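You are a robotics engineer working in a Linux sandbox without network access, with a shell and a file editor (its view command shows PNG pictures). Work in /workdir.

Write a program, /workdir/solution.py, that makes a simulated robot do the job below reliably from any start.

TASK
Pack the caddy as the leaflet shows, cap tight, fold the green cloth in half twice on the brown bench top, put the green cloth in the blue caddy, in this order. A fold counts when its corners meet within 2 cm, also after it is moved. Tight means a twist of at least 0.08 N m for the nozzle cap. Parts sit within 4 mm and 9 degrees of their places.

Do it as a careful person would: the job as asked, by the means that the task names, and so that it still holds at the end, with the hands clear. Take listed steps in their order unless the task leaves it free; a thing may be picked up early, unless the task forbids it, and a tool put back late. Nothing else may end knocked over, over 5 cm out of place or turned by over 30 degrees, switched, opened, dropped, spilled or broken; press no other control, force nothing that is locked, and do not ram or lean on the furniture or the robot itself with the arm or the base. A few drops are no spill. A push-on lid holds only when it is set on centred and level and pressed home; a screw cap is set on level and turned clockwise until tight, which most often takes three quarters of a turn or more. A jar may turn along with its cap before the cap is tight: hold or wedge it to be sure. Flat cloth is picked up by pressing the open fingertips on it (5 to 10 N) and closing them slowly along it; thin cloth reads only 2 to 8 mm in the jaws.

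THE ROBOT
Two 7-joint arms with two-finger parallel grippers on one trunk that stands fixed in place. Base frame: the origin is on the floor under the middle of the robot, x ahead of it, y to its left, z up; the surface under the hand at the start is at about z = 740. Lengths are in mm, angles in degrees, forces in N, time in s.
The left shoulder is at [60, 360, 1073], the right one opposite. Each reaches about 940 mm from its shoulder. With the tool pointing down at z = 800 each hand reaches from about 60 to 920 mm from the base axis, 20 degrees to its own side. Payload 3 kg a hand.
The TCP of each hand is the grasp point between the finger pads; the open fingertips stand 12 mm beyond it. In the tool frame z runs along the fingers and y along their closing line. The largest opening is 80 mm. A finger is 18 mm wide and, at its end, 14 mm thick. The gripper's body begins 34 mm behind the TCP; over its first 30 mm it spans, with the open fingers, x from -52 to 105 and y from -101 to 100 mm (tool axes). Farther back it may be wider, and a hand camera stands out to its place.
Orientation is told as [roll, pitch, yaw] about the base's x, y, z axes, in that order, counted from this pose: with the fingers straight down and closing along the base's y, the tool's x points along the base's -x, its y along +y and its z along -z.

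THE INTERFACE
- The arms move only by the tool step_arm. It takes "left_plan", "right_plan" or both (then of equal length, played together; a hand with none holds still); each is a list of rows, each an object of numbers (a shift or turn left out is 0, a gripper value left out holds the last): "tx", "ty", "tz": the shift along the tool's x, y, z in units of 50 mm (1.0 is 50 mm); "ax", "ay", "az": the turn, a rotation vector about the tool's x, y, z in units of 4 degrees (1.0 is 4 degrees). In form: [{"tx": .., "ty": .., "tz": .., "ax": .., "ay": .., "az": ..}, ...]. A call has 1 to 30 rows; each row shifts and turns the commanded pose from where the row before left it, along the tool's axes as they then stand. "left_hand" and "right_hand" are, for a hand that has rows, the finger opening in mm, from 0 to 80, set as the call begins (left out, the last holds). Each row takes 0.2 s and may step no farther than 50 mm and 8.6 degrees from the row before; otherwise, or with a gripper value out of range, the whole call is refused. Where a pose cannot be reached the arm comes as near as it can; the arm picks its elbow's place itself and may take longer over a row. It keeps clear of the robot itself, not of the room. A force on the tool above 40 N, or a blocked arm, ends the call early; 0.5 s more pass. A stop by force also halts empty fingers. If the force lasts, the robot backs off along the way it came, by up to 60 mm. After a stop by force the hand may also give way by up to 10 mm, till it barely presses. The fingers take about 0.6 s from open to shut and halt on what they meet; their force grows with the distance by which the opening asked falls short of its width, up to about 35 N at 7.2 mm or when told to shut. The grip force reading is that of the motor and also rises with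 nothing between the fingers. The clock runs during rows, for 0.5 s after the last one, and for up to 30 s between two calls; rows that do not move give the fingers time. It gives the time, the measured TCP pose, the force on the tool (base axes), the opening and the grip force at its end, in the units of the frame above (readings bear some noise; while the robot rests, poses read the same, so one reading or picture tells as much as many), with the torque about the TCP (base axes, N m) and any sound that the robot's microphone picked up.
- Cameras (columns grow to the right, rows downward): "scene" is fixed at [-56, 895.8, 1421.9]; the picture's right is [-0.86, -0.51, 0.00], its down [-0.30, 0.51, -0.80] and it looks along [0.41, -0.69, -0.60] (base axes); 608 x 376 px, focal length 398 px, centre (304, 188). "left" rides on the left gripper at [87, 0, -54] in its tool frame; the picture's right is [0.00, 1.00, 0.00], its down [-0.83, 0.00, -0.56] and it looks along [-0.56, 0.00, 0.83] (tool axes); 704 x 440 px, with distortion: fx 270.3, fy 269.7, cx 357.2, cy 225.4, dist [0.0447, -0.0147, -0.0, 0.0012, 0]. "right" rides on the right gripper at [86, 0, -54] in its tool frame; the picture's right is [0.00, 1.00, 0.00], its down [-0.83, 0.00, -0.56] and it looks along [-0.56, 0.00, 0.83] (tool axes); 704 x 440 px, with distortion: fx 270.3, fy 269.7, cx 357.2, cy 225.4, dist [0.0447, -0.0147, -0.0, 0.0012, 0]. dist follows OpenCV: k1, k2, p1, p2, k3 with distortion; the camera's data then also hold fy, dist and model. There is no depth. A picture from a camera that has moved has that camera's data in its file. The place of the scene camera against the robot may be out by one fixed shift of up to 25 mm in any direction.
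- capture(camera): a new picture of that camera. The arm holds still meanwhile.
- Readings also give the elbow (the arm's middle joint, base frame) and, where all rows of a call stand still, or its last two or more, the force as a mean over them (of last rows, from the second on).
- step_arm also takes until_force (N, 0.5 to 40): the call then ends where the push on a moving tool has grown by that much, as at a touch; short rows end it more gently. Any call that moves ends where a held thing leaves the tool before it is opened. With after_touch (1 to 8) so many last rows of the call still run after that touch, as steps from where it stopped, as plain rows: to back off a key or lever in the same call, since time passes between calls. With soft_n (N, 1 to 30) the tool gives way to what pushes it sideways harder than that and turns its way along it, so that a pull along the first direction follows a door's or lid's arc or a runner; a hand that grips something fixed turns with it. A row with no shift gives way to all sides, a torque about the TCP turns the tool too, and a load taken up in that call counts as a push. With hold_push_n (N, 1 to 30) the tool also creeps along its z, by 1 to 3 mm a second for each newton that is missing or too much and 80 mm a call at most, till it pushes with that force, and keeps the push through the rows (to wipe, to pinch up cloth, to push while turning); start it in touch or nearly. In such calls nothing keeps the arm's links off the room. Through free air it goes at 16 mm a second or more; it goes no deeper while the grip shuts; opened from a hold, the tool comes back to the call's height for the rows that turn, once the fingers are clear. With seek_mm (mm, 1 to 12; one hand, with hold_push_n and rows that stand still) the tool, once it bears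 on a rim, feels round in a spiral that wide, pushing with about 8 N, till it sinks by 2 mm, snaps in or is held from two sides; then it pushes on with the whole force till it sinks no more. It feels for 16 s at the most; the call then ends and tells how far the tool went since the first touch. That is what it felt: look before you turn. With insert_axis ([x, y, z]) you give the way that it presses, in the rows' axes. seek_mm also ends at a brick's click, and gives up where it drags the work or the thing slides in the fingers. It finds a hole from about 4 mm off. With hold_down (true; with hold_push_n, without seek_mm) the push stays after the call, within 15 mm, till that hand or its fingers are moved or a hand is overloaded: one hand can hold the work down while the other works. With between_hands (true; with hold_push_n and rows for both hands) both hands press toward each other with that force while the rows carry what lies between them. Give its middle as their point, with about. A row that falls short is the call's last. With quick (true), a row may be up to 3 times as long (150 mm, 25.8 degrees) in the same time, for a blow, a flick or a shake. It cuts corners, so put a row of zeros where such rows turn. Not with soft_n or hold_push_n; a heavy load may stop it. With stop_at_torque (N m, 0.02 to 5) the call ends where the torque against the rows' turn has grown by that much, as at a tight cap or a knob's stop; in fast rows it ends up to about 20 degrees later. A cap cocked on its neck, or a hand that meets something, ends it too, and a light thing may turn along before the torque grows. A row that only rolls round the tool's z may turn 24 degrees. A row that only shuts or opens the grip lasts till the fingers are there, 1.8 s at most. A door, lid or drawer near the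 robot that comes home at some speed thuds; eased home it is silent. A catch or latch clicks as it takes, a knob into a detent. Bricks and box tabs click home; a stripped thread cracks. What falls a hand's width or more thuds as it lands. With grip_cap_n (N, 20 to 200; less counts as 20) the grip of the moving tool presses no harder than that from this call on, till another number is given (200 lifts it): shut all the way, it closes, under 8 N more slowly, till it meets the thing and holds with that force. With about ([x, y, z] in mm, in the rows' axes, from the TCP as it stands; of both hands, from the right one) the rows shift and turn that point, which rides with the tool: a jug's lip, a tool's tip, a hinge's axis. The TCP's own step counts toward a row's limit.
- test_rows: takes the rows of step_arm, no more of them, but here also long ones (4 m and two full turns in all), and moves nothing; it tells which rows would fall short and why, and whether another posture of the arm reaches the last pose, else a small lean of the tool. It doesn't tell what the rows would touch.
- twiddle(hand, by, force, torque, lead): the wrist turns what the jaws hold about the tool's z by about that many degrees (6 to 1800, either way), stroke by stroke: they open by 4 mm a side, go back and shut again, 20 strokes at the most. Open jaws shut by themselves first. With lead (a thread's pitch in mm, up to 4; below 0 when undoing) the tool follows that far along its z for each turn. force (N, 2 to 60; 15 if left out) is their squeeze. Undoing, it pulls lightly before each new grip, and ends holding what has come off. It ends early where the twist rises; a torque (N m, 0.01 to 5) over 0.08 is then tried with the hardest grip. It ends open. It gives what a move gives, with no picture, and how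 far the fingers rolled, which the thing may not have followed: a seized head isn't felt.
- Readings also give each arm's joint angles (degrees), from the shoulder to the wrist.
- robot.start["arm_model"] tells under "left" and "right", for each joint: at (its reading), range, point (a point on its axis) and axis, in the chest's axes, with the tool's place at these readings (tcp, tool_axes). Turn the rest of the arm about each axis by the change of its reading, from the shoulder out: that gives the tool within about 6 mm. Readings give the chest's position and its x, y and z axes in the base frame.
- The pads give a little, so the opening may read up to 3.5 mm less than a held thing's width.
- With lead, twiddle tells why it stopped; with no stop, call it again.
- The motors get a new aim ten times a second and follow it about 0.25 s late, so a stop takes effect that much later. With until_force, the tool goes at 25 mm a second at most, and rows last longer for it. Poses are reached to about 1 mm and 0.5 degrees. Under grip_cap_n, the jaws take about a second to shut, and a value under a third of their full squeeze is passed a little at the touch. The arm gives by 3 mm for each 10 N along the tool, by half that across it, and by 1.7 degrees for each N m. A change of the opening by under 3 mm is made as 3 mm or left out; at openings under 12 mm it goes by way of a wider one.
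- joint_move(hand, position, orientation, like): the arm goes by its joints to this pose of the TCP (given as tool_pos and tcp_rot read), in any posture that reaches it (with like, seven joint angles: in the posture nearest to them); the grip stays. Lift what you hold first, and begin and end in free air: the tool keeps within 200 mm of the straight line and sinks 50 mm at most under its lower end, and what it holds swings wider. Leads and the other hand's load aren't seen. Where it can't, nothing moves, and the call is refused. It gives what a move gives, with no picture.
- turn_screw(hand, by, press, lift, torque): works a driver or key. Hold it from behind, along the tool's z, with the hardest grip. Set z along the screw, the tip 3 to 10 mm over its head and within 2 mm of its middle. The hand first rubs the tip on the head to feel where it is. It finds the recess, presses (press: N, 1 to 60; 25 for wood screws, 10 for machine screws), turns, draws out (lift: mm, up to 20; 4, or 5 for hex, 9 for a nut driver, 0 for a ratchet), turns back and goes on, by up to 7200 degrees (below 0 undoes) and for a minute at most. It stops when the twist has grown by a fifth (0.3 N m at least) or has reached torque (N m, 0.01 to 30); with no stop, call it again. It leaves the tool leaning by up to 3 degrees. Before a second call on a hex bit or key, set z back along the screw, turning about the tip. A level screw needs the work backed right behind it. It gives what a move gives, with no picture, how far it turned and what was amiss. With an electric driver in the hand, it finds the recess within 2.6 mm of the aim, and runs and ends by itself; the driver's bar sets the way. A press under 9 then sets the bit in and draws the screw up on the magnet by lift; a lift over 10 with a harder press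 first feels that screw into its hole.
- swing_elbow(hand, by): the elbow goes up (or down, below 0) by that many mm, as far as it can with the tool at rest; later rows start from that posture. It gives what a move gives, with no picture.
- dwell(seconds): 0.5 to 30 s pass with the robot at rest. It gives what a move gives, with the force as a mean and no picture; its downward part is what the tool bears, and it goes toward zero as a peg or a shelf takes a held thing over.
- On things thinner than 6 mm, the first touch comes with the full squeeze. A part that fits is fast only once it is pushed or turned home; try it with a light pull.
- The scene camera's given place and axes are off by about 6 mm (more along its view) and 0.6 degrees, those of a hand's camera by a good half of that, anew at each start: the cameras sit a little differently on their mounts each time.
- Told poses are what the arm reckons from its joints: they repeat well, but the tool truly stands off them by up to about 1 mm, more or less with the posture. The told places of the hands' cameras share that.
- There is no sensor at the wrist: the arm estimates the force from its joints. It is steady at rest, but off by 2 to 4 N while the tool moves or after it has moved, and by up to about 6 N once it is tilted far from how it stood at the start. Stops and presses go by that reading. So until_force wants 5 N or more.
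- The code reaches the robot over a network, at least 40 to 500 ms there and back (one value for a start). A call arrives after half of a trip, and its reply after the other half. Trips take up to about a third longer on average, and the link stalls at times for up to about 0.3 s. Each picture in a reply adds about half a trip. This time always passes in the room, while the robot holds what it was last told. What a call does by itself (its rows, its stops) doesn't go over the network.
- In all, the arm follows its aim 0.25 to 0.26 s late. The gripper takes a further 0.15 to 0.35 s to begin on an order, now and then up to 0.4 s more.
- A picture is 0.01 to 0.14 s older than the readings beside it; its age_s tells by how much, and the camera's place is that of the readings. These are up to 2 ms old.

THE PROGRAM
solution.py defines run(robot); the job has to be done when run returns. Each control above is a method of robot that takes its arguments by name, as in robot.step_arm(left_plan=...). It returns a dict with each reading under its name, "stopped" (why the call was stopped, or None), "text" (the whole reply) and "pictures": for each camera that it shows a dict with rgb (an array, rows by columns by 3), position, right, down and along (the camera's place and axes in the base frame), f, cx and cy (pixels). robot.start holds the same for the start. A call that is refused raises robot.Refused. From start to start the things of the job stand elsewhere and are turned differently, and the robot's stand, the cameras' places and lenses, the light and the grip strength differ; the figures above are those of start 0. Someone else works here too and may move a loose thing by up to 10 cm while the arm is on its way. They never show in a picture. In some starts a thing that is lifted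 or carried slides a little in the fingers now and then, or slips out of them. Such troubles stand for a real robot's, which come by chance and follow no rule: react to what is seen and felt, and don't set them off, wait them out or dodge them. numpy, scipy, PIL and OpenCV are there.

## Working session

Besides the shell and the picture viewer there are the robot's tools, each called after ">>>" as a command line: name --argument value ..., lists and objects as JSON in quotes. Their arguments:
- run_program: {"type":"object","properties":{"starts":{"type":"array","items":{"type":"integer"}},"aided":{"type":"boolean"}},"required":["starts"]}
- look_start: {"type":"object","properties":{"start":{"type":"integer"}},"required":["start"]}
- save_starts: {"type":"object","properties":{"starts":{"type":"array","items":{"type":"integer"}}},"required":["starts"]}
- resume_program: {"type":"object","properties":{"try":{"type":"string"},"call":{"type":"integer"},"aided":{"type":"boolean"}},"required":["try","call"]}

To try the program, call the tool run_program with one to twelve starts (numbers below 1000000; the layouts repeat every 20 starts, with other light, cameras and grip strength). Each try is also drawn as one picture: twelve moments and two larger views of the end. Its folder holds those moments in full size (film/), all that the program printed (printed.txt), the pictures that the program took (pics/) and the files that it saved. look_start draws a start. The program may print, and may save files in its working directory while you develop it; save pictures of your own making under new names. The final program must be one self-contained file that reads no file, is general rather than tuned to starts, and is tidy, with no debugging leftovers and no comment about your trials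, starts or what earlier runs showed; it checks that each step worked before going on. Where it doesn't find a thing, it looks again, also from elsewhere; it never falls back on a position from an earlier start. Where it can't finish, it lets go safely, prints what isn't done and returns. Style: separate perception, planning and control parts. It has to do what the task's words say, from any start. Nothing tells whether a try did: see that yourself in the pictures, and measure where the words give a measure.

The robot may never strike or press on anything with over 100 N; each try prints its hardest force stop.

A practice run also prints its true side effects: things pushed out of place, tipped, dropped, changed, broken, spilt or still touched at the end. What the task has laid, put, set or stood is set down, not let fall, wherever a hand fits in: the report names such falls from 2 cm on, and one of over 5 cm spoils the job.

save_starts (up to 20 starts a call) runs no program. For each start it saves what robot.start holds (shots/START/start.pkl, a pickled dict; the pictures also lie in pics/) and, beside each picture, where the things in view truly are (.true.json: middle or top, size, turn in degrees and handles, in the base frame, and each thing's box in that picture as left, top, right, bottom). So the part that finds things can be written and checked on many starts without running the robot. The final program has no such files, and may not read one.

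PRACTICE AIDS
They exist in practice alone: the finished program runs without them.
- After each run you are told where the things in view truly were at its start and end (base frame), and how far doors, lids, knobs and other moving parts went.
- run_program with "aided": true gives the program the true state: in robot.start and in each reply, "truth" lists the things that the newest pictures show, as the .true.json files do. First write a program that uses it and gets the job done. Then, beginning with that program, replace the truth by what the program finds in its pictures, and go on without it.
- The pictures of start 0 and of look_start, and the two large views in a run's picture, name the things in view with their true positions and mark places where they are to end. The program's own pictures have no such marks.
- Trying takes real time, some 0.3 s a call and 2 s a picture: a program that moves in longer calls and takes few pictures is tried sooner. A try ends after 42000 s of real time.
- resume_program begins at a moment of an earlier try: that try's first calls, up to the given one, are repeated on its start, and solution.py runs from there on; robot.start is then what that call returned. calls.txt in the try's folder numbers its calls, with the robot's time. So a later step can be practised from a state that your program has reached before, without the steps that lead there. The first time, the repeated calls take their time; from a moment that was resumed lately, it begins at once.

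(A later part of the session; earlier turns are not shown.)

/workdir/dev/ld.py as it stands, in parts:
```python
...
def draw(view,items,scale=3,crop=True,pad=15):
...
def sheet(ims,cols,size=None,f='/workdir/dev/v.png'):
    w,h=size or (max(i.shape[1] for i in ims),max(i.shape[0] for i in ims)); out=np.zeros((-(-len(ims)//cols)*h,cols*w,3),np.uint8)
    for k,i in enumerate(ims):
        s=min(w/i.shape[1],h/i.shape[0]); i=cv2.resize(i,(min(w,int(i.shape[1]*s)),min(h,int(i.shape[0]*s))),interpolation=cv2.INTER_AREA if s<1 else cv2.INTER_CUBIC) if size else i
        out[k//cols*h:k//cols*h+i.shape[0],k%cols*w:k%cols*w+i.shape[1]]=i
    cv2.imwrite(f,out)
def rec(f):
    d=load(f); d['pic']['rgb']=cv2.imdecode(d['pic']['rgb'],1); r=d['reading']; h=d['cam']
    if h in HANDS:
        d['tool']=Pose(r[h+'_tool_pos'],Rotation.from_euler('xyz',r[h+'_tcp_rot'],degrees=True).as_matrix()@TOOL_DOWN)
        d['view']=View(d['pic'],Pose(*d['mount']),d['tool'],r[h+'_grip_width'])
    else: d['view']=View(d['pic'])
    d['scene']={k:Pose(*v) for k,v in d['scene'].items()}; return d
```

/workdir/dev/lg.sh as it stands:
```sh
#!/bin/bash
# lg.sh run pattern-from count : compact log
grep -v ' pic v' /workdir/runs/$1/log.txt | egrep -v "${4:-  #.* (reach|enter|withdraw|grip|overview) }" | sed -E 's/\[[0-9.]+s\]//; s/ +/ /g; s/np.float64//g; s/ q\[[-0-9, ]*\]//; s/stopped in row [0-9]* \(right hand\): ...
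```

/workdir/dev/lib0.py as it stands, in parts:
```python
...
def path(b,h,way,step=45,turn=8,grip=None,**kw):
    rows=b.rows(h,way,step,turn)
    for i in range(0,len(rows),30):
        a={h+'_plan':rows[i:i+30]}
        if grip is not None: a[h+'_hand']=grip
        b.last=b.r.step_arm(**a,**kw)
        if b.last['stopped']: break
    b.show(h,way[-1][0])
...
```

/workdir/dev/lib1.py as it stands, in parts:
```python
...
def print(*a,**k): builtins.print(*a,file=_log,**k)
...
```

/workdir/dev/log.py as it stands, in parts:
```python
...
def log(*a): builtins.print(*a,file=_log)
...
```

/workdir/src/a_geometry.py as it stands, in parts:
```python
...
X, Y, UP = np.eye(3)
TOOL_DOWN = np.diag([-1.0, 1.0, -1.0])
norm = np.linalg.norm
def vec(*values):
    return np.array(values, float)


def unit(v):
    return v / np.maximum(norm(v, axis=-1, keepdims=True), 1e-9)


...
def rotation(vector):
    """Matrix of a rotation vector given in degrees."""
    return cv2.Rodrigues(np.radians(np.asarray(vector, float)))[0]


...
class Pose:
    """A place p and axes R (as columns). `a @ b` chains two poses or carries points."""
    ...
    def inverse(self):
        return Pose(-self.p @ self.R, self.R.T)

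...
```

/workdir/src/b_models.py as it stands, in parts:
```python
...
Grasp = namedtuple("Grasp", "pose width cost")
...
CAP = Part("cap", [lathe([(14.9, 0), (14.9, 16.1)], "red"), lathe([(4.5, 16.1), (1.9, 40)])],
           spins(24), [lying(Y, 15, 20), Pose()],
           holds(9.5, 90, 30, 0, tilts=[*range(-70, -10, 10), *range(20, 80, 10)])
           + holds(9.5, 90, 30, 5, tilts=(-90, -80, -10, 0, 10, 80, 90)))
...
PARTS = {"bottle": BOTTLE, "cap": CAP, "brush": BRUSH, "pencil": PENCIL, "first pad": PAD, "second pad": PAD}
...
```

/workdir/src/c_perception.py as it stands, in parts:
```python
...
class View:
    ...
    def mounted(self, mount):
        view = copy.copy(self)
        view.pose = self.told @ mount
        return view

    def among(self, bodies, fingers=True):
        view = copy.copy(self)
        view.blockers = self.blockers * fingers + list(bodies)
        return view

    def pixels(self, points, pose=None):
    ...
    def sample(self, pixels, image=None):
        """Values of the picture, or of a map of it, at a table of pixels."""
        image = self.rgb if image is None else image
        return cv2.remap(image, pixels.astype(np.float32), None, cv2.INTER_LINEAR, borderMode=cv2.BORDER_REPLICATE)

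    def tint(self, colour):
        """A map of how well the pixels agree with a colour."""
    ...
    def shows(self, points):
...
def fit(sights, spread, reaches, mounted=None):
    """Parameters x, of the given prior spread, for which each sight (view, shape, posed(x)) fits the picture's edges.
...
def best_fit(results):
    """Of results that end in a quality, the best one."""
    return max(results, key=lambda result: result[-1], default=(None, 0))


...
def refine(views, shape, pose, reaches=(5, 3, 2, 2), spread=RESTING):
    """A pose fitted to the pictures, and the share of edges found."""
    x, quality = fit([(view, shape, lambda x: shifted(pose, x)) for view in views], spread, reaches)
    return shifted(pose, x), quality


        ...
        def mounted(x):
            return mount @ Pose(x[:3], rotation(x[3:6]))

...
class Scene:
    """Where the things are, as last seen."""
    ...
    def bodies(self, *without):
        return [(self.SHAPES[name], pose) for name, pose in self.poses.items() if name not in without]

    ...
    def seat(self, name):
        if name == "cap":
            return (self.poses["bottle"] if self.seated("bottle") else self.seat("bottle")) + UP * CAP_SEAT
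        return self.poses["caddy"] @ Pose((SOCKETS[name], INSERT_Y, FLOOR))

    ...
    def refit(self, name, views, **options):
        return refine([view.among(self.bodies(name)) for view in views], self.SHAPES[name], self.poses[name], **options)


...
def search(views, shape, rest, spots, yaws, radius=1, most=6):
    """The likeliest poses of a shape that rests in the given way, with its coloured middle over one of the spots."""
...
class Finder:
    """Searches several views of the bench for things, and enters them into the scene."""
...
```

View /workdir/dev/v.png

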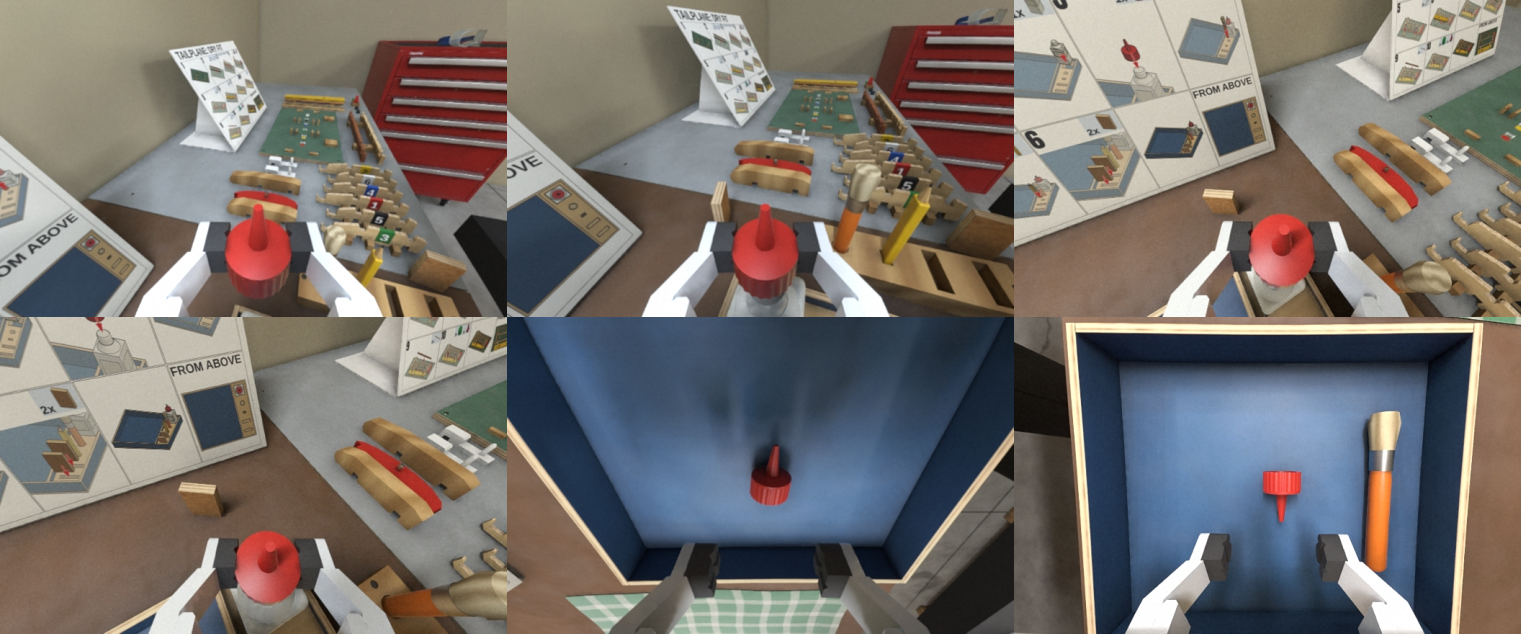

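```bash
cd /workdir && W=190 dev/lg.sh 045_start222 'TAKE first pad' 40; echo; W=190 dev/lg.sh 045_start226 'TAKE pencil' 22
```

```text
== TAKE first pad
 #150 step_ t391(1236) take r [510.7, -372.5, 843.7] [0.3, 50.2, -89.9] F[0.3, -1.9, -2.6] w30.0 ['hardest press of base, trunk or arm so far: 39 N']
refit first pad [ 511.5 -320.6 744.7]/[-0.3 0.1] q0.69 err [-0.4 -0.6 -0.3] true [512.0, -320.0, 775.0] yaw -90.0 tilt 0 
refit first pad [ 511.5 -320.6 744.7]/[-0.4 0.1] q0.69 err [-0.5 -0.6 -0.3] true [512.0, -320.0, 775.0] yaw -90.0 tilt 0 
 #152 step_ t393(1242) take {'until_force': 12} r [510.1, -346.4, 821.7] [0.2, 50.1, -90.4] F[1.1, -3.1, -4.0] w30.0 ['hardest press of base, trunk or arm so far: 39 N']
refit first pad [ 511.6 -320.7 744.6]/[-0. 0.1] q0.63 err [-0.3 -0.7 -0.4] true [512.0, -320.0, 775.0] yaw -90.0 tilt 0 
refit first pad [ 511.6 -320.7 744.6]/[-0. 0.1] q0.62 err [-0.3 -0.7 -0.4] true [512.0, -320.0, 775.0] yaw -90.0 tilt 0 
 #154 step_ t395(1247) take {'until_force': 12} r [511.7, -320.9, 799.1] [0.2, 50.1, -89.9] F[-1.5, -2.3, -0.7] w30.0 ['hardest press of base, trunk or arm so far: 39 N']
 #156 step_ t398(1258) take r [511.8, -320.9, 828.5] [-0.1, 49.6, -90.1] F[0.5, -2.2, -4.9] w12.0 ['hardest press of base, trunk or arm so far: 39 N']
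 #157 step_ t400(1266) take r [511.5, -320.9, 959.7] [-0.2, 49.6, -90.2] F[0.7, -3.6, -3.6] w12.0 ['hardest press of base, trunk or arm so far: 39 N']
 #158 step_ t401(1272) bring r [518.5, -218.9, 960.1] [0.1, 50.2, -90.0] F[0.5, -3.5, -5.3] w12.0 ['hardest press of base, trunk or arm so far: 39 N']
refine_grasp d [ 2.2 -0.3 -0. ] rot [-0. 4.5 -0. ] q0.62 err [0.3 1.4 1.9] true [518.0, -217.0, 936.0] yaw -90.0 tilt 1 
refit caddy [ 570.2 -110.7 739.8]/[-0.2 0.2] q0.89 err [ 0.2 -0.8 -0.2] true [570.0, -110.0, 761.0] yaw -90.0 tilt 0 
 #160 step_ t403(1283) aim_at r [519.0, -221.2, 844.3] [0.0, 45.7, -89.9] F[0.6, -1.6, -1.7] w12.0 ['hardest press of base, trunk or arm so far: 39 N']
refit caddy [ 569.8 -110.9 739.7]/[-0.1 0.2] q0.79 err [-0.2 -0.9 -0.3] true [570.0, -110.0, 761.0] yaw -90.0 tilt 0 
 #162 step_ t405(1291) insert r [519.6, -222.4, 826.6] [-0.2, 45.8, -90.5] F[-0.1, -0.4, -3.1] w12.0 ['hardest press of base, trunk or arm so far: 39 N']
 #163 step_ t406(1301) insert {'until_force': 6} r [520.3, -222.7, 822.5] [0.5, 45.5, -89.5] F[1.8, 0.1, -3.2] w12.0 ['hardest press of base, trunk or arm so far: 39 N', "the force on the to
 #164 step_ t424(1369) insert {'hold_push_n': 8, 'seek_mm': 4} r [520.0, -219.8, 821.2] [-0.5, 45.7, -91.3] F[-9.3, -0.1, 4.8] w12.1 ['the right tool went since the first touch: [-0.2, 2.7, 
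 #165 step_ t425(1375) insert r [522.8, -221.3, 843.8] [0.2, 45.9, -90.9] F[1.1, -2.2, -4.5] w12.0 ['hardest press of base, trunk or arm so far: 39 N']
 #166 step_ t426(1380) bring r [520.5, -221.1, 956.5] [0.8, 50.1, -89.4] F[-1.1, -0.6, -3.1] w12.0 ['hardest press of base, trunk or arm so far: 39 N']
refine_grasp d [ 1.6 -0.1 -1.2] rot [-0. 0.7 -0. ] q0.64 err [0.3 3.6 3.3] true [520.0, -221.0, 933.0] yaw -90.0 tilt 1 
refit caddy [ 570.3 -112.1 739.6]/[-0.6 0.2] q0.89 err [ 0.3 -1.1 -0.4] true [570.0, -111.0, 761.0] yaw -91.0 tilt 0 
 #168 step_ t428(1389) aim_at r [521.7, -224.3, 839.5] [0.9, 44.9, -90.3] F[-2.0, -2.2, -1.4] w12.0 ['hardest press of base, trunk or arm so far: 39 N']
refit caddy [ 570.2 -112.4 739.8]/[-0.7 0.2] q0.78 err [ 0.2 -1.4 -0.2] true [570.0, -111.0, 761.0] yaw -91.0 tilt 0 
 #170 step_ t430(1394) insert r [520.0, -224.0, 825.2] [0.3, 45.0, -90.2] F[-0.6, -2.4, -2.3] w12.0 ['hardest press of base, trunk or arm so far: 39 N']
 #171 step_ t431(1404) insert {'until_force': 6} r [518.6, -223.8, 821.1] [0.3, 45.0, -90.7] F[-0.3, -1.8, -2.6] w12.0 ['hardest press of base, trunk or arm so far: 39 N', "the force on the 
 #172 step_ t449(1474) insert {'hold_push_n': 8, 'seek_mm': 4} r [520.7, -223.3, 819.5] [0.1, 45.1, -91.5] F[-1.4, 1.1, 2.8] w12.0 ['the right tool went since the first touch: [1.8, 0.6, -1.
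 #173 step_ t450(1480) insert r [519.7, -223.4, 842.2] [0.0, 45.1, -92.0] F[-1.0, -2.6, -3.5] w12.0 ['hardest press of base, trunk or arm so far: 39 N']
 #174 step_ t451(1488) bring r [519.1, -220.6, 954.1] [0.3, 50.0, -90.4] F[-0.3, -1.6, -2.9] w12.0 ['hardest press of base, trunk or arm so far: 39 N']
refine_grasp d [-0.8 -0.1 -0.5] rot [ 0. -0.6 -0.1] q0.77 err [-0.3 3.9 1.5] true [519.0, -222.0, 932.0] yaw -90.0 tilt 5 
refit caddy [ 570.5 -115. 740. ]/[-0.8 0.2] q0.89 err [ 0.4 -1. 0. ] true [570.0, -114.0, 761.0] yaw -91.0 tilt 0 
 #176 step_ t453(1499) aim_at r [518.5, -226.2, 840.3] [0.1, 45.6, -91.1] F[-0.3, -1.5, -0.2] w12.0 ['hardest press of base, trunk or arm so far: 39 N']
refit caddy [ 570.2 -115.2 739.6]/[-0.7 0.2] q0.78 err [ 0.2 -1.2 -0.4] true [570.0, -114.0, 761.0] yaw -91.0 tilt 0 
 #178 step_ t454(1505) insert r [519.2, -224.8, 824.6] [0.0, 45.6, -91.1] F[-0.4, 0.0, -1.3] w12.0 ['hardest press of base, trunk or arm so far: 39 N']
 #179 step_ t456(1514) insert {'until_force': 6} r [519.2, -226.0, 820.0] [0.0, 45.6, -90.6] F[-1.2, -2.1, -1.2] w12.0 ['hardest press of base, trunk or arm so far: 39 N', "the force on the 
 #180 step_ t473(1601) insert {'hold_push_n': 8, 'seek_mm': 4} r [520.5, -220.5, 816.7] [-0.8, 45.1, -91.9] F[-9.7, -1.6, 6.8] w12.0 ['the right tool went since the first touch: [1.1, 5.3, -
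 #181 step_ t474(1606) insert {'until_force': 8} r [520.6, -220.4, 816.2] [-1.1, 45.1, -92.1] F[-3.8, -0.7, -1.4] w12.0 ['hardest press of base, trunk or arm so far: 39 N', "the force on the
 #182 step_ t476(1611) insert r [521.9, -219.7, 841.7] [-0.2, 45.3, -91.5] F[1.7, -2.4, -2.9] w12.0 ['hardest press of base, trunk or arm so far: 39 N']
== RECOVER the first pad does not go in
 #184 step_ t478(1620) bring r [512.1, -319.4, 956.0] [0.9, 50.4, -89.3] F[0.5, -1.0, -2.3] w12.0 ['hardest press of base, trunk or arm so far: 39 N']
refine_grasp d [-0.7 -0.1 -0.1] rot [ 0. -0.5 -0.1] q0.74 err [-0.2 6.6 -0. ] true [512.0, -324.0, 935.0] yaw -90.0 tilt 10 

== TAKE pencil
 #89 step_ t247(686) take r [507.2, -270.2, 906.6] [0.0, 0.3, 3.2] F[-0.5, -0.2, 0.4] w32.2 
refit pencil [ 507.5 -269.4 745.3]/[7.2 0.1] q0.73 err [0.6 0.6 0.1] true [507.0, -270.0, 806.0] yaw -90.0 tilt 0 
refit pencil [ 507.5 -269.4 745.3]/[7.3 0.1] q0.73 err [0.6 0.6 0.1] true [507.0, -270.0, 806.0] yaw -90.0 tilt 0 
 #91 step_ t250(692) take {'until_force': 12} r [507.7, -269.6, 871.6] [-0.1, 0.3, 7.0] F[0.9, 0.3, -0.4] w32.2 
refit pencil [ 507.7 -269.6 745.4]/[8.9 0.1] q0.66 err [0.8 0.5 0.1] true [507.0, -270.0, 806.0] yaw -90.0 tilt 0 
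refit pencil [ 507.7 -269.6 745.4]/[8.5 0.1] q0.66 err [0.8 0.4 0.1] true [507.0, -270.0, 806.0] yaw -90.0 tilt 0 
 #93 step_ t252(699) take {'until_force': 12} r [507.9, -269.7, 837.5] [0.0, -0.2, 8.5] F[0.7, -0.3, -0.1] w32.2 
 #95 step_ t256(707) take r [507.1, -269.4, 868.2] [0.1, -0.2, 8.5] F[0.3, -0.4, -1.1] w14.8 
 #96 step_ t257(712) take r [507.2, -270.0, 996.4] [0.2, 0.1, 8.5] F[-0.2, -0.1, -1.0] w14.8 
 #97 step_ t259(715) bring r [513.1, -169.6, 996.4] [0.0, 0.2, -0.1] F[0.7, -1.2, -1.2] w14.8 
refine_grasp d [0.3 0.3 0.2] rot [-0.1 0.1 0. ] q0.67 err [ 0.7 0.7 -0.1] true [512.0, -170.0, 965.0] yaw -97.0 tilt 0 
refit caddy [520.5 -59.4 739.7]/[-0. 0.1] q0.87 err [ 0.5 0.5 -0.3] true [520.0, -60.0, 761.0] yaw -90.0 tilt 0 
 #99 step_ t261(722) aim_at r [513.6, -169.7, 883.7] [0.0, 0.0, -0.1] F[0.8, -0.2, -0.1] w14.8 
refit caddy [520.5 -59.7 739.5]/[-0.1 0.1] q0.87 err [ 0.4 0.3 -0.5] true [520.0, -60.0, 761.0] yaw -90.0 tilt 0 
 #101 step_ t263(730) insert r [513.7, -170.1, 866.3] [-0.1, -0.3, -0.1] F[0.0, -0.5, -0.7] w14.8 
 #102 step_ t264(734) insert {'until_force': 6} r [515.1, -169.4, 864.1] [-0.1, -0.2, 0.0] F[-0.7, -1.1, 2.8] w14.0 ['the force on the tool passed its limit at 40 N ']
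== RECOVER the force on the tool passed its limit at 40 N 
 #104 step_ t268(744) bring r [506.8, -269.6, 996.0] [-0.2, -0.3, 3.5] F[0.7, 0.2, -0.4] w14.0 
refine_grasp d [-0.2 -0.2 0.4] rot [ 0.1 -0.2 -0. ] q0.70 err [2. 0.4 1.1] true [505.0, -270.0, 963.0] yaw -86.0 tilt 2 
 #106 step_ t270(752) set_down r [508.0, -270.0, 866.6] [0.0, 0.0, 8.3] F[1.3, -0.5, 0.2] w14.0 
 #107 step_ t272(757) set_down {'until_force': 6} r [508.4, -269.4, 858.0] [0.1, 0.1, 8.3] F[0.8, -1.1, 0.3] w14.0 ["the force on the tool changed by as much as was asked; the commanded pose
 #108 step_ t273(763) set_down {'until_force': 6} r [508.5, -269.2, 858.0] [0.0, 0.1, 8.3] F[0.9, -0.9, -0.6] w14.0 ["the force on the tool changed by as much as was asked; the commanded pos
```

```bash
cd /workdir && egrep '^(==|!!|direct|aside|enter|refine_grasp)' runs/045_start221/log.txt | sed -E 's/\[[0-9.]+s\]//; s/ +/ /g' | egrep -v '^enter (rack|leaf|brush|pencil|first|second|bottle)' | cut -c1-150 | head -32; echo; grep '^enter' runs/045_start226/log.txt | sed -E 's/\[[0-9.]+s\]//; s/ +/ /g' | cut -c1-120 | sed -n 9,24p; grep -h 'left the tool\|has left the fingers' runs/03[67]*/log.txt runs/045*/log.txt | wc -l;  grep -l 'left the tool\|has left the fingers' runs/03[67]*/log.txt runs/045*/log.txt
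```

```text
enter cap [ 794. -179.8 754.7]/[-69.7 90. ] q0.76 err [-0. 0.4 -0.3] true [801.0, -199.0, 755.0] yaw -70.0 tilt 90 
direct n9 c8 w44/62 (159,-40) (90,-40) rows True 
== TAKE bottle
refine_grasp d [-0.4 0.4 1. ] rot [-0. 0.6 0.1] q0.69 err [-0.7 0.2 -1.4] true [662.0, -220.0, 960.0] yaw -180.0 tilt 0 
direct NONE 
aside n4 c26 w41/55 (-170,-15) (-160,-15) rows True 
== TAKE cap
== RECOVER the cap has left the fingers
enter cap [525.7 -2.4 760.9]/[91.6 90. ] q0.56 err [3.2 4.6 3.9] true [522.0, 13.0, 757.0] yaw -37.0 tilt 118 
direct n14 c45 w30/48 (91,-20) (135,70) rows True 
aside n4 c28 w30/48 (91,0) (90,0) rows True 
== TAKE cap
refine_grasp d [ 1.2 -0.4 -1.4] rot [-0. 23.5 -0.1] q0.56 err [4.4 0.9 2. ] true [567.0, -79.0, 916.0] yaw -38.0 tilt 118 
== RECOVER the held thing left the fingers
enter cap [ 507.1 -502.6 754.9]/[-172.5 90. ] q0.45 err [ -71.7 -391.2 -11.1] true [559.0, -114.0, 766.0] yaw 51.0 tilt 0 
== RECOVER the hand finds no way to take the cap
enter cap [ 559. -114.3 745.6]/[0.3 0. ] q0.86 err [ 0. -0.3 -0.4] true [559.0, -114.0, 766.0] yaw 51.0 tilt 0 
direct n36 c18 w30/48 (90,0) (89,0) rows True 
== TAKE cap
!! take Trouble the hand met something on its way to the cap
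== RECOVER the hand met something on its way to the cap
enter cap [ 559.1 -114.1 745.6]/[88. 0.] q0.84 err [ 0.1 -0.1 -0.4] true [559.0, -114.0, 766.0] yaw 51.0 tilt 0 
direct n37 c19 w30/48 (13,0) (15,0) rows True 
== TAKE cap
refine_grasp d [ 0.3 -0.4 3.1] rot [-0.1 0.4 -0. ] q0.74 err [-0.5 -0.4 -0.7] true [664.0, -218.0, 926.0] yaw 54.0 tilt 0 
direct n20 c16 w16/34 (-41,-50) (104,-50) rows True 
== TAKE brush
refine_grasp d [0.4 0.1 0.3] rot [ 0. -0.2 0.1] q0.86 err [-0.2 0.1 -0.2] true [605.0, -220.0, 968.0] yaw 58.0 tilt 0 
direct n26 c0 w14/32 (1,0) (0,0) rows True 
== TAKE pencil
refine_grasp d [ 2.5 -0.2 13.2] rot [ 0. -0.6 -0. ] q0.68 err [-1.6 0.5 3.4] true [561.0, -220.0, 949.0] yaw -90.0 tilt 0 
direct n10 c11 w40/58 (122,-20) (-179,-20) rows True 

enter rack [ 488.2 -269.2 740.6]/[0. 0.2] q0.76 
enter leaflet [830. -58.5 739.9]/[-1.2 0.1] q0.55 
enter bottle [ 613.6 -169.2 745.8]/[-1.4 0. ] q0.72 err [ 0.6 0.8 -0.2] true [613.0, -170.0, 801.0] yaw 89.0 tilt 0 
enter cap [ 613.3 -169.8 844.3]/[-3. 0.] q0.66 err [0.3 0.2 2.3] true [613.0, -170.0, 862.0] yaw 94.0 tilt 0 
enter brush [ 557. -169.7 746. ]/[3.3 0. ] q0.66 err [ 0. 0.3 -0. ] true [557.0, -170.0, 809.0] yaw 49.0 tilt 0 
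enter pencil [ 507.8 -270.4 745.5]/[0.6 0.2] q0.05 err [ 57.9 -10.4 35.3] true [450.0, -260.0, 771.0] yaw -107.0 tilt 90
enter first pad [ 760.6 -287.8 739.7]/[67.5 0. ] q0.86 err [ 0.6 0.3 -0.3] true [760.0, -288.0, 770.0] yaw -23.0 tilt 0 
enter second pad [ 573.4 -376.3 745.6]/[111.6 90. ] q0.80 err [ 0.4 0.6 -0.4] true [562.0, -349.0, 746.0] yaw 22.0 tilt 
enter rack [ 488.5 -269.1 741. ]/[-0. 0.1] q0.75 
enter leaflet [830.3 -56.1 739.9]/[-0.9 0.1] q0.57 
enter bottle [ 613.6 -169.2 746. ]/[-1.1 0. ] q0.70 err [0.6 0.8 0. ] true [613.0, -170.0, 801.0] yaw 89.0 tilt 0 
enter cap [ 613.3 -169.9 847.8]/[-1. 0.] q0.35 err [0.3 0.1 5.8] true [613.0, -170.0, 862.0] yaw 94.0 tilt 0 
enter brush [ 557.1 -169.6 746.2]/[1.4 0. ] q0.68 err [0.1 0.4 0.2] true [557.0, -170.0, 809.0] yaw 49.0 tilt 0 
enter pencil [ 507.9 -269.8 746. ]/[2. 0.1] q0.03 err [58. -9.9 35.7] true [450.0, -260.0, 771.0] yaw -107.0 tilt 90 
enter first pad [ 760.3 -287.6 739.9]/[67.3 0.1] q0.84 err [ 0.3 0.5 -0.1] true [760.0, -288.0, 770.0] yaw -23.0 tilt 0 
enter second pad [ 573.5 -376. 745.7]/[111.6 90. ] q0.81 err [ 0.5 0.9 -0.2] true [562.0, -349.0, 746.0] yaw 22.0 tilt 9
3
runs/037_start219/log.txt
runs/045_start221/log.txt
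```

```bash
cd /workdir && grep ' pic v' runs/045_start226/log.txt | sed -n '27,36p' | cut -c1-70 | tr '\n' ';'; grep ' pic v' runs/045_start222/log.txt | grep -n 'insert>aim_at>bring\|recover\|survey' | tail -75 | head -16 | cut -c1-70 | tr '\n' ';'
```

```text
   #105 pic v026 recover>set_down>bring>look;   #111 pic v027 recover>set_down>let_go>look;   #116 pic v028 survey>overview>look_from>look;   #118 pic v029 survey>look_from>look;   #120 pic v030 survey>look_from>look;   #122 pic v031 survey>look_from>look;   #124 pic v032 survey>look_from>look;   #126 pic v033 survey>look_from>look;   #128 pic v034 survey>look_from>look;   #130 pic v035 survey>look_from>look;1:   #4 pic v000 survey>overview>look_from>look;2:   #6 pic v001 survey>look_from>look;3:   #8 pic v002 survey>look_from>look;4:   #10 pic v003 survey>look_from>look;5:   #12 pic v004 survey>look_from>look;8:   #23 pic v007 step>insert>aim_at>bring>look;13:   #47 pic v012 survey>overview>look_from>look;14:   #49 pic v013 survey>look_from>look;15:   #51 pic v014 survey>look_from>look;16:   #53 pic v015 survey>look_from>look;17:   #55 pic v016 survey>look_from>look;31:   #117 pic v030 step>insert>aim_at>bring>look;36:   #138 pic v035 step>insert>aim_at>bring>look;41:   #159 pic v040 step>insert>aim_at>bring>look;43:   #167 pic v042 step>insert>aim_at>bring>look;45:   #175 pic v044 step>insert>aim_at>bring>look;
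```

```bash
cd /workdir && cat > /tmp/a.py <<'EOF'
import glob,re
n=0
for f in sorted(glob.glob('runs/037*/log.txt')+glob.glob('runs/045*/log.txt')):
    L=open(f).read().split('\n'); name=None; g=''
    for i,l in enumerate(L):
        if l.startswith('== TAKE'): name=l[8:]
        if l.startswith('refine_grasp'): g=re.sub(' +',' ',l[13:].split('true')[0])
        if "insert {'until_force': 6}" in l: n+=1
        if 'seek_mm' in l: print(f[5:17],name,g,re.search(r'first touch: (\[.*?\])(.{0,60})',l).groups() if 'first touch' in l else l[-80:])
print(n)
EOF
python3 /tmp/a.py; cat > /tmp/b.py <<'EOF'
exec(open('/workdir/dev/ld.py').read())
rs=[rec(f'runs/045_start226/v0{k}.pkl') for k in range(28,37)]; views=[r['view'] for r in rs]
sc=Scene(); sc.poses=dict(rs[-1]['scene']); m=Pose(*rs[-1]['mount']); F=Finder(sc,[v.mounted(m) for v in views]); sc.poses.pop('cap')
pose=sc.seat('cap'); ims=[]
for v in F.views:
    v=v.among(sc.bodies()); core=pose@CAP.shape.core
    print(refine([v],CAP.shape,pose)[1].round(2),v.sample(v.pixels(core[None]),v.tint('red'))[0,v.shows(core)].round(1))
    ims.append(draw(v,[(CAP.shape,pose)],4))
sheet(ims,9,(170,200))
EOF
OMP_NUM_THREADS=1 python3 /tmp/b.py
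```

```text
037_start210 pencil d [ 0.3 -0.1 0. ] rot [ 0.1 0.3 -0. ] q0.76 err [ 0.2 -0. -1.2]  ('[1.7, -3.4, -23.9]', "', 'stopped in row 3 (right hand): it sank and bears again, ")
037_start210 first pad d [-3.1 -0.3 2.6] rot [0.1 1. 0.3] q0.73 err [-1.9 0.2 -5.3]  ('[-3.5, -0.5, -24.1]', "', 'stopped in row 3 (right hand): it sank and bears again, ")
037_start210 second pad d [0.7 0.1 0.5] rot [-0.1 0.4 0.1] q0.88 err [ 0.5 -0. -2. ]  ('[1.1, -1.3, 0.1]', "', 'stopped in row 3 (right hand): it sank and bears again, ")
037_start212 pencil d [-3.9 0. 2.8] rot [-0.1 4.5 0. ] q0.48 err [-0.7 -0.5 -2.4]  ('[0.1, 1.2, -3.3]', "']")
037_start212 pencil d [-0. 0.4 -4.3] rot [-0.2 1.8 0. ] q0.52 err [ 0.3 -0.6 -2.4]  ('[-3.8, -1.1, -0.3]', "']")
037_start212 pencil d [ 1.4 -0. -1. ] rot [ 0. 0.8 -0. ] q0.57 err [ 1.3 -0.8 -1.8]  ('[-0.7, 1.4, 0.1]', "']")
037_start213 bottle d [ 0.2 -0.6 0.8] rot [-0. 0.3 0.1] q0.67 err [-0.4 -0.2 -1.4]  ('[0.8, -1.7, -23.9]', "', 'stopped in row 3 (right hand): it sank and bears again, ")
037_start214 second pad d [ 0.6 -0.2 -0.1] rot [-0. 0.8 0.1] q0.81 err [-1.3 -0.2 -0.7]  ('[-2.0, -1.0, -23.8]', "', 'stopped in row 3 (right hand): it sank and bears again, ")
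037_start215 first pad d [-0.4 0.3 0.4] rot [-0.2 0.2 0.1] q0.86 err [ 1.1 -0.2 -0.7]  ('[1.3, 0.0, -24.1]', "', 'stopped in row 3 (right hand): it sank and bears again, ")
045_start221 pencil d [ 2.5 -0.2 13.2] rot [ 0. -0.6 -0. ] q0.68 err [-1.6 0.5 3.4]  ('[-0.4, 0.8, -2.9]', "']")
045_start221 second pad d [-1.9 0.3 13.2] rot [-0.2 1.5 -0. ] q0.82 err [ 2.1 -0.5 -2.3]  ('[3.0, -1.2, -23.7]', "', 'stopped in row 3 (right hand): it sank and bears again, ")
045_start222 first pad d [ 2.2 -0.3 -0. ] rot [-0. 4.5 -0. ] q0.62 err [0.3 1.4 1.9]  ('[-0.2, 2.7, -1.5]', "', 'hardest press of base, trunk or arm so far: 39 N']")
045_start222 first pad d [ 1.6 -0.1 -1.2] rot [-0. 0.7 -0. ] q0.64 err [0.3 3.6 3.3]  ('[1.8, 0.6, -1.7]', "', 'hardest press of base, trunk or arm so far: 39 N']")
045_start222 first pad d [-0.8 -0.1 -0.5] rot [ 0. -0.6 -0.1] q0.77 err [-0.3 3.9 1.5]  ('[1.1, 5.3, -3.1]', "', 'hardest press of base, trunk or arm so far: 39 N']")
045_start224 first pad d [-0.5 0.3 0. ] rot [ 0.1 0.1 -0.1] q0.73 err [-0. 1.5 -1.2]  ('[-1.2, -0.9, -24.0]', "', 'stopped in row 3 (right hand): it sank and bears again, ")
045_start226 bottle d [-0.8 -0.1 -0. ] rot [0.1 0.1 0.2] q0.69 err [-0.2 0.9 -1.8]  ('[-0.3, -0.2, -23.7]', "', 'stopped in row 3 (right hand): it sank and bears again, ")
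045_start229 brush d [ 0.7 -0.4 -3. ] rot [ 0. 0.5 -0. ] q0.67 err [ 0. 2.9 -1.6]  ('[-1.3, -0.3, -24.3]', "', 'stopped in row 3 (right hand): it sank and bears again, ")
045_start229 pencil d [ 0.4 0. -0.1] rot [-0.1 0.5 -0. ] q0.72 err [ 1.5 1. -1.5]  ('[-1.5, -0.8, -23.9]', "', 'stopped in row 3 (right hand): it sank and bears again, ")
045_start229 first pad d [ 0.3 -0.3 1.4] rot [-0. -0.1 -0.1] q0.78 err [-1.2 1.6 -3.3]  ('[-1.5, 2.4, -23.6]', "', 'stopped in row 3 (right hand): it sank and bears again, ")
045_start229 second pad d [-0.4 0.1 0.1] rot [-0.1 -0.2 -0.1] q0.79 err [ 0. 0.1 -2.5]  ('[0.5, -0.6, -23.8]', "', 'stopped in row 3 (right hand): it sank and bears again, ")
64
0.77 []
0.88 []
0.79 []
0.84 []
0.84 []
0.84 []
0.68 []
0.85 []
0.86 []
```

View /workdir/dev/v.png

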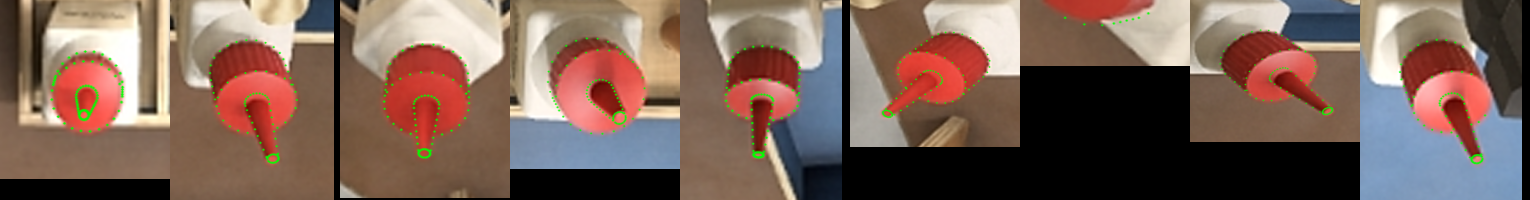

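```bash
cd /workdir && cat > dev/t13.py <<'EOF'
exec(open('/workdir/dev/ld.py').read())
import re,json
TN={'bottle':'square bottle','cap':'nozzle cap','brush':'round brush','pencil':'flat pencil','first pad':'clamp pad','second pad':'clamp pad'}
def cases(pat):
    for f in sorted(glob.glob(pat+'/log.txt')):
        L=open(f).read().split('\n'); D=os.path.dirname(f); first=False
        for l in L:
            if l.startswith('== TAKE'): name=l[8:]; first=True
            if 'take>sight>look' in l: sv=re.search(r'v\d+',l).group()
            if " take {'until_force'" in l: p,r=[np.array(json.loads(x)) for x in re.findall(r'\[[-0-9., ]+\]',l)[:2]]
            if 'bring>look' in l and first:
                first=False; s=rec(f'{D}/{sv}.pkl'); sc=Scene(); sc.poses=s['scene']; fr=sc.refit(name,[s['view']],reaches=(4,3,2))[0]
                tool=Pose(p,Rotation.from_euler('xyz',r,degrees=True).as_matrix()@TOOL_DOWN); b=rec(D+'/'+re.search(r'v\d+',l).group()+'.pkl')
                g=fr.inverse()@tool; held=g.inverse(); part=PARTS[name]; g=(held+Y*-(held@part.middle)[1]*0).inverse()
                c=b['tool']@g.inverse()@part.middle; ts=[t for t in b['truth'] if t['name']==TN[name] and norm(c-t['centre'])<30]
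                if ts: yield D[-3:],name,b['view'],Grasp(g,0,0),ts[0]
def attempt(view,part,grasp,start,spread,reaches):
    down=view.tool.R.T@-UP*(1,0,1); down=unit(down); side=np.cross(Y,down)
    def held(x):
        x=x+start; return Pose(side*x[0]+Y*x[1]+down*x[2],rotation(x[3:]))@grasp.pose.inverse()
    x,q=fit([(view,part.shape,lambda x:view.tool@held(x))],spread,reaches); return view.tool@held(x),x+start,q
for n,name,view,g,t in cases(sys.argv[1]):
    part=PARTS[name]; out=[]
    a=attempt(view,part,g,np.zeros(6),(.8,.3,.8,.3,.6,.5),(5,3,2,2))
    b=best_fit(attempt(view,part,g,vec(0,0,z,0,0,0),(.5,.3,3,.3,.5,.5),(7,4,3,2)) for z in (0,5,10,15))
    c=best_fit(attempt(view,part,g,vec(0,0,z,0,r,0),(1,.3,3,.3,4,.5),(9,5,3,2)) for z in (0,5,10,15) for r in (-21,-14,-7,0,7,14,21))
    e0=view.tool@g.pose.inverse()@part.middle-t['centre']
    if max(b[2],c[2])>a[2]+.03 or norm(e0)>2.5: print(n,name[:6],'raw',e0.round(1),'tilt',t['tilt'],*['| q%.2f z%.0f r%.0f e%s'%(q,x[2],x[4],(P@part.middle-t['centre']).round(0)) for P,x,q in (a,b,c)])
    else: print('.',end='')
EOF
(OMP_NUM_THREADS=1 timeout 550 python3 dev/t13.py 'runs/045_start22[0-4]' > /tmp/o1 & OMP_NUM_THREADS=1 timeout 550 python3 dev/t13.py 'runs/045_start22[5-9]' >/tmp/o2; wait); cat /tmp/o1 /tmp/o2 | sed -E 's/ +/ /g; s/\. / /g; s/\.\]/]/g'
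```

```text
.220 cap raw [-1.2 -0.6 -0.7] tilt 90 | q0.68 z0 r0 e[-1 -0 -1] | q0.69 z0 r0 e[-1 -0 -1] | q0.75 z0 r5 e[-1 -0 -1]
220 cap raw [ 0.3 -1 0.9] tilt 0 | q0.28 z0 r0 e[-0 -0 0] | q0.52 z3 r0 e[ 0 0 -2] | q0.66 z2 r-0 e[-0 1 -1]
220 cap raw [ 0.2 -0.7 1.7] tilt 0 | q0.39 z1 r0 e[-0 1 1] | q0.44 z3 r0 e[ 0 0 -1] | q0.65 z1 r-0 e[-0 1 1]
....220 pencil raw [ 1.3 -0 0.8] tilt 1 | q0.62 z0 r-0 e[ 1 -1 0] | q0.64 z1 r-0 e[ 1 -1 -0] | q0.66 z1 r-1 e[ 2 -1 0]
..221 bottle raw [ 0.5 1.3 -0.4] tilt 0 | q0.48 z0 r1 e[-0 0 -1] | q0.62 z1 r1 e[-0 0 -2] | q0.63 z1 r1 e[-0 0 -2]
221 cap raw [-3 1.5 8.2] tilt 120 | q0.10 z0 r-0 e[-3 2 8] | q0.09 z1 r0 e[-3 1 7] | q0.11 z0 r7 e[-2 2 8]
221 cap raw [3.7 3.2 4.4] tilt 118 | q0.26 z0 r0 e[4 3 4] | q0.34 z4 r-0 e[4 3 1] | q0.37 z1 r12 e[3 3 2]
..221 pencil raw [ 0.9 1 16.6] tilt 0 | q0.54 z0 r-0 e[ 1 1 16] | q0.73 z16 r0 e[1 1 1] | q0.73 z16 r0 e[1 1 1]
.221 second raw [ 1 -0.3 10.7] tilt 1 | q0.35 z0 r-0 e[ 1 -0 11] | q0.74 z12 r0 e[ 1 -0 -2] | q0.80 z13 r1 e[ 2 -0 -2]
..222 cap raw [ 0.5 -0.6 0.4] tilt 0 | q0.74 z0 r-0 e[ 0 -0 0] | q0.72 z0 r-0 e[ 0 -1 0] | q0.82 z-0 r-1 e[ 0 -0 1]
222 brush raw [ 0.7 0.3 -0.4] tilt 0 | q0.39 z-0 r0 e[ 1 0 -0] | q0.73 z0 r1 e[ 0 1 -1] | q0.74 z0 r1 e[ 0 1 -1]
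.222 first raw [ 0.4 -1.7 -0.4] tilt 1 | q0.52 z-0 r-0 e[ 0 -1 -0] | q0.54 z2 r-0 e[ 0 -2 -3] | q0.62 z-2 r5 e[0 1 1]
.223 cap raw [-0 -0.2 0.2] tilt 86 | q0.17 z0 r-0 e[-0 -0 -0] | q0.17 z0 r0 e[-0 -0 -0] | q0.40 z1 r24 e[-1 0 -0]
..223 cap raw [ 0.6 0.4 -0 ] tilt 0 | q0.51 z1 r0 e[ 0 2 -1] | q0.34 z3 r0 e[ 1 1 -3] | q0.62 z1 r-0 e[ 0 2 -1]
.223 cap raw [ 0.8 -0.5 0.2] tilt 0 | q0.27 z1 r0 e[ 0 0 -0] | q0.39 z3 r-0 e[ 1 -1 -3] | q0.59 z1 r-0 e[ 0 1 -1]
223 cap raw [ 0.4 -0.9 0.5] tilt 0 | q0.20 z1 r0 e[-0 0 -0] | q0.37 z4 r0 e[ 1 -1 -3] | q0.55 z2 r0 e[-0 1 -1]
......224 first raw [-0.2 2.3 -0.8] tilt 0 | q0.72 z1 r0 e[-0 2 -1] | q0.78 z1 r-0 e[-0 2 -2] | q0.82 z3 r-7 e[-0 5 -3]
..225 cap raw [-1.4 0 -1.3] tilt 90 | q0.57 z-1 r-0 e[-1 -0 -1] | q0.52 z-1 r-0 e[-1 -0 -1] | q0.64 z-1 r-1 e[-0 -0 -1]
.225 cap raw [ 0.3 -0.7 -0.4] tilt 0 | q0.56 z0 r-0 e[-2 0 -1] | q0.44 z3 r0 e[-1 -0 -4] | q0.61 z0 r-0 e[-2 0 -1]
225 cap raw [ 0.3 -1.6 -0.6] tilt 1 | q0.27 z-0 r0 e[ 0 -1 -1] | q0.31 z8 r-0 e[ 0 -2 -9] | q0.68 z1 r-0 e[-2 0 -1]
225 cap raw [ 1.9 -1.1 -0.9] tilt 0 | q0.26 z0 r-0 e[ 2 -1 -1] | q0.46 z4 r-0 e[ 2 -1 -5] | q0.68 z1 r-0 e[-1 0 -2]
.225 cap raw [ 0 -0.2 -0.5] tilt 0 | q0.25 z-0 r-0 e[ 0 -0 -0] | q0.57 z3 r0 e[-0 -0 -4] | q0.74 z1 r-0 e[-2 1 -1]
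.225 cap raw [ 1.3 -0.5 -0.6] tilt 0 | q0.30 z0 r-0 e[ 1 -0 -1] | q0.55 z3 r-0 e[ 1 -1 -4] | q0.74 z0 r-0 e[-1 1 -1]
225 cap raw [ 0.3 0.3 -0.4] tilt 0 | q0.42 z1 r0 e[-1 1 -2] | q0.55 z3 r-0 e[ 0 0 -3] | q0.74 z1 r-0 e[-2 1 -1]
..226 brush raw [-0.8 1.8 -0.4] tilt 1 | q0.79 z0 r-0 e[-1 1 -0] | q0.80 z0 r-1 e[-1 1 -1] | q0.82 z0 r-1 e[-1 2 -1]
...227 cap raw [-0.7 -1.1 0.3] tilt 1 | q0.36 z1 r0 e[-1 -0 -0] | q0.61 z3 r0 e[-0 -0 -2] | q0.72 z2 r-0 e[-0 0 -2]
.227 pencil raw [ 2.9 -0.4 -0.7] tilt 1 | q0.69 z0 r0 e[ 2 -1 -1] | q0.68 z1 r0 e[ 2 -1 -2] | q0.72 z2 r-0 e[ 2 -1 -3]
227 first raw [ 0 -0.1 -1.2] tilt 0 | q0.76 z-0 r-0 e[ 0 -0 -1] | q0.75 z-0 r-0 e[ 0 -0 -1] | q0.85 z-0 r-1 e[ 0 -0 -1]
227 first raw [ 0.2 1 -1.2] tilt 1 | q0.73 z1 r-0 e[ 0 1 -2] | q0.81 z1 r-0 e[ 0 1 -2] | q0.81 z1 r-0 e[ 0 1 -2]
..228 cap raw [-2.3 -0.6 -1.2] tilt 89 | q0.25 z-0 r-0 e[-2 -1 -1] | q0.22 z6 r-0 e[-2 -0 -7] | q0.38 z1 r26 e[-2 -1 -1]
...228 cap raw [-0.3 -0.9 1.1] tilt 0 | q0.25 z0 r0 e[-1 0 1] | q0.58 z2 r-0 e[-0 0 -1] | q0.66 z1 r-0 e[-1 1 -0]
....229 cap raw [-1.2 1 -1.7] tilt 90 | q0.71 z-0 r0 e[-1 1 -1] | q0.70 z-1 r0 e[-1 1 -1] | q0.74 z-1 r1 e[-1 2 -1]
229 bottle raw [-0.8 1.5 -2.4] tilt 1 | q0.52 z0 r0 e[-1 1 -3] | q0.52 z1 r0 e[-1 1 -3] | q0.53 z1 r0 e[-1 1 -3]
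.229 cap raw [ 0.4 0.3 -0.2] tilt 1 | q0.37 z1 r0 e[-0 1 -1] | q0.53 z3 r0 e[-0 1 -3] | q0.76 z1 r-0 e[-0 2 -1]
.229 cap raw [ 0.5 -0.1 -0.8] tilt 0 | q0.64 z1 r0 e[ 1 2 -2] | q0.43 z3 r0 e[ 1 1 -4] | q0.74 z1 r-1 e[ 1 2 -2]
229 cap raw [-0.9 0.8 -2.4] tilt 0 | q0.70 z0 r-0 e[-0 2 -3] | q0.60 z1 r-0 e[-0 1 -4] | q0.73 z1 r-1 e[-0 2 -3]
.229 brush raw [ 0.6 -0.7 -2.9] tilt 1 | q0.44 z1 r1 e[ 0 0 -4] | q0.43 z2 r0 e[ 0 -0 -5] | q0.62 z-1 r2 e[ 0 2 -2]
229 pencil raw [ 1.5 1.4 -2.1] tilt 1 | q0.67 z-0 r0 e[ 1 1 -2] | q0.68 z-1 r0 e[ 1 1 -1] | q0.68 z0 r0 e[ 1 1 -2]
229 first raw [-0.7 0.6 -2.8] tilt 1 | q0.62 z0 r-0 e[-1 1 -3] | q0.59 z1 r-0 e[-1 1 -3] | q0.77 z-1 r-8 e[-1 -2 -2]
229 second raw [-1.1 -0.5 -2.4] tilt 0 | q0.69 z-1 r-0 e[-0 -0 -2] | q0.66 z-1 r-0 e[-1 -0 -1] | q0.70 z-0 r-0 e[-0 -0 -2]
```

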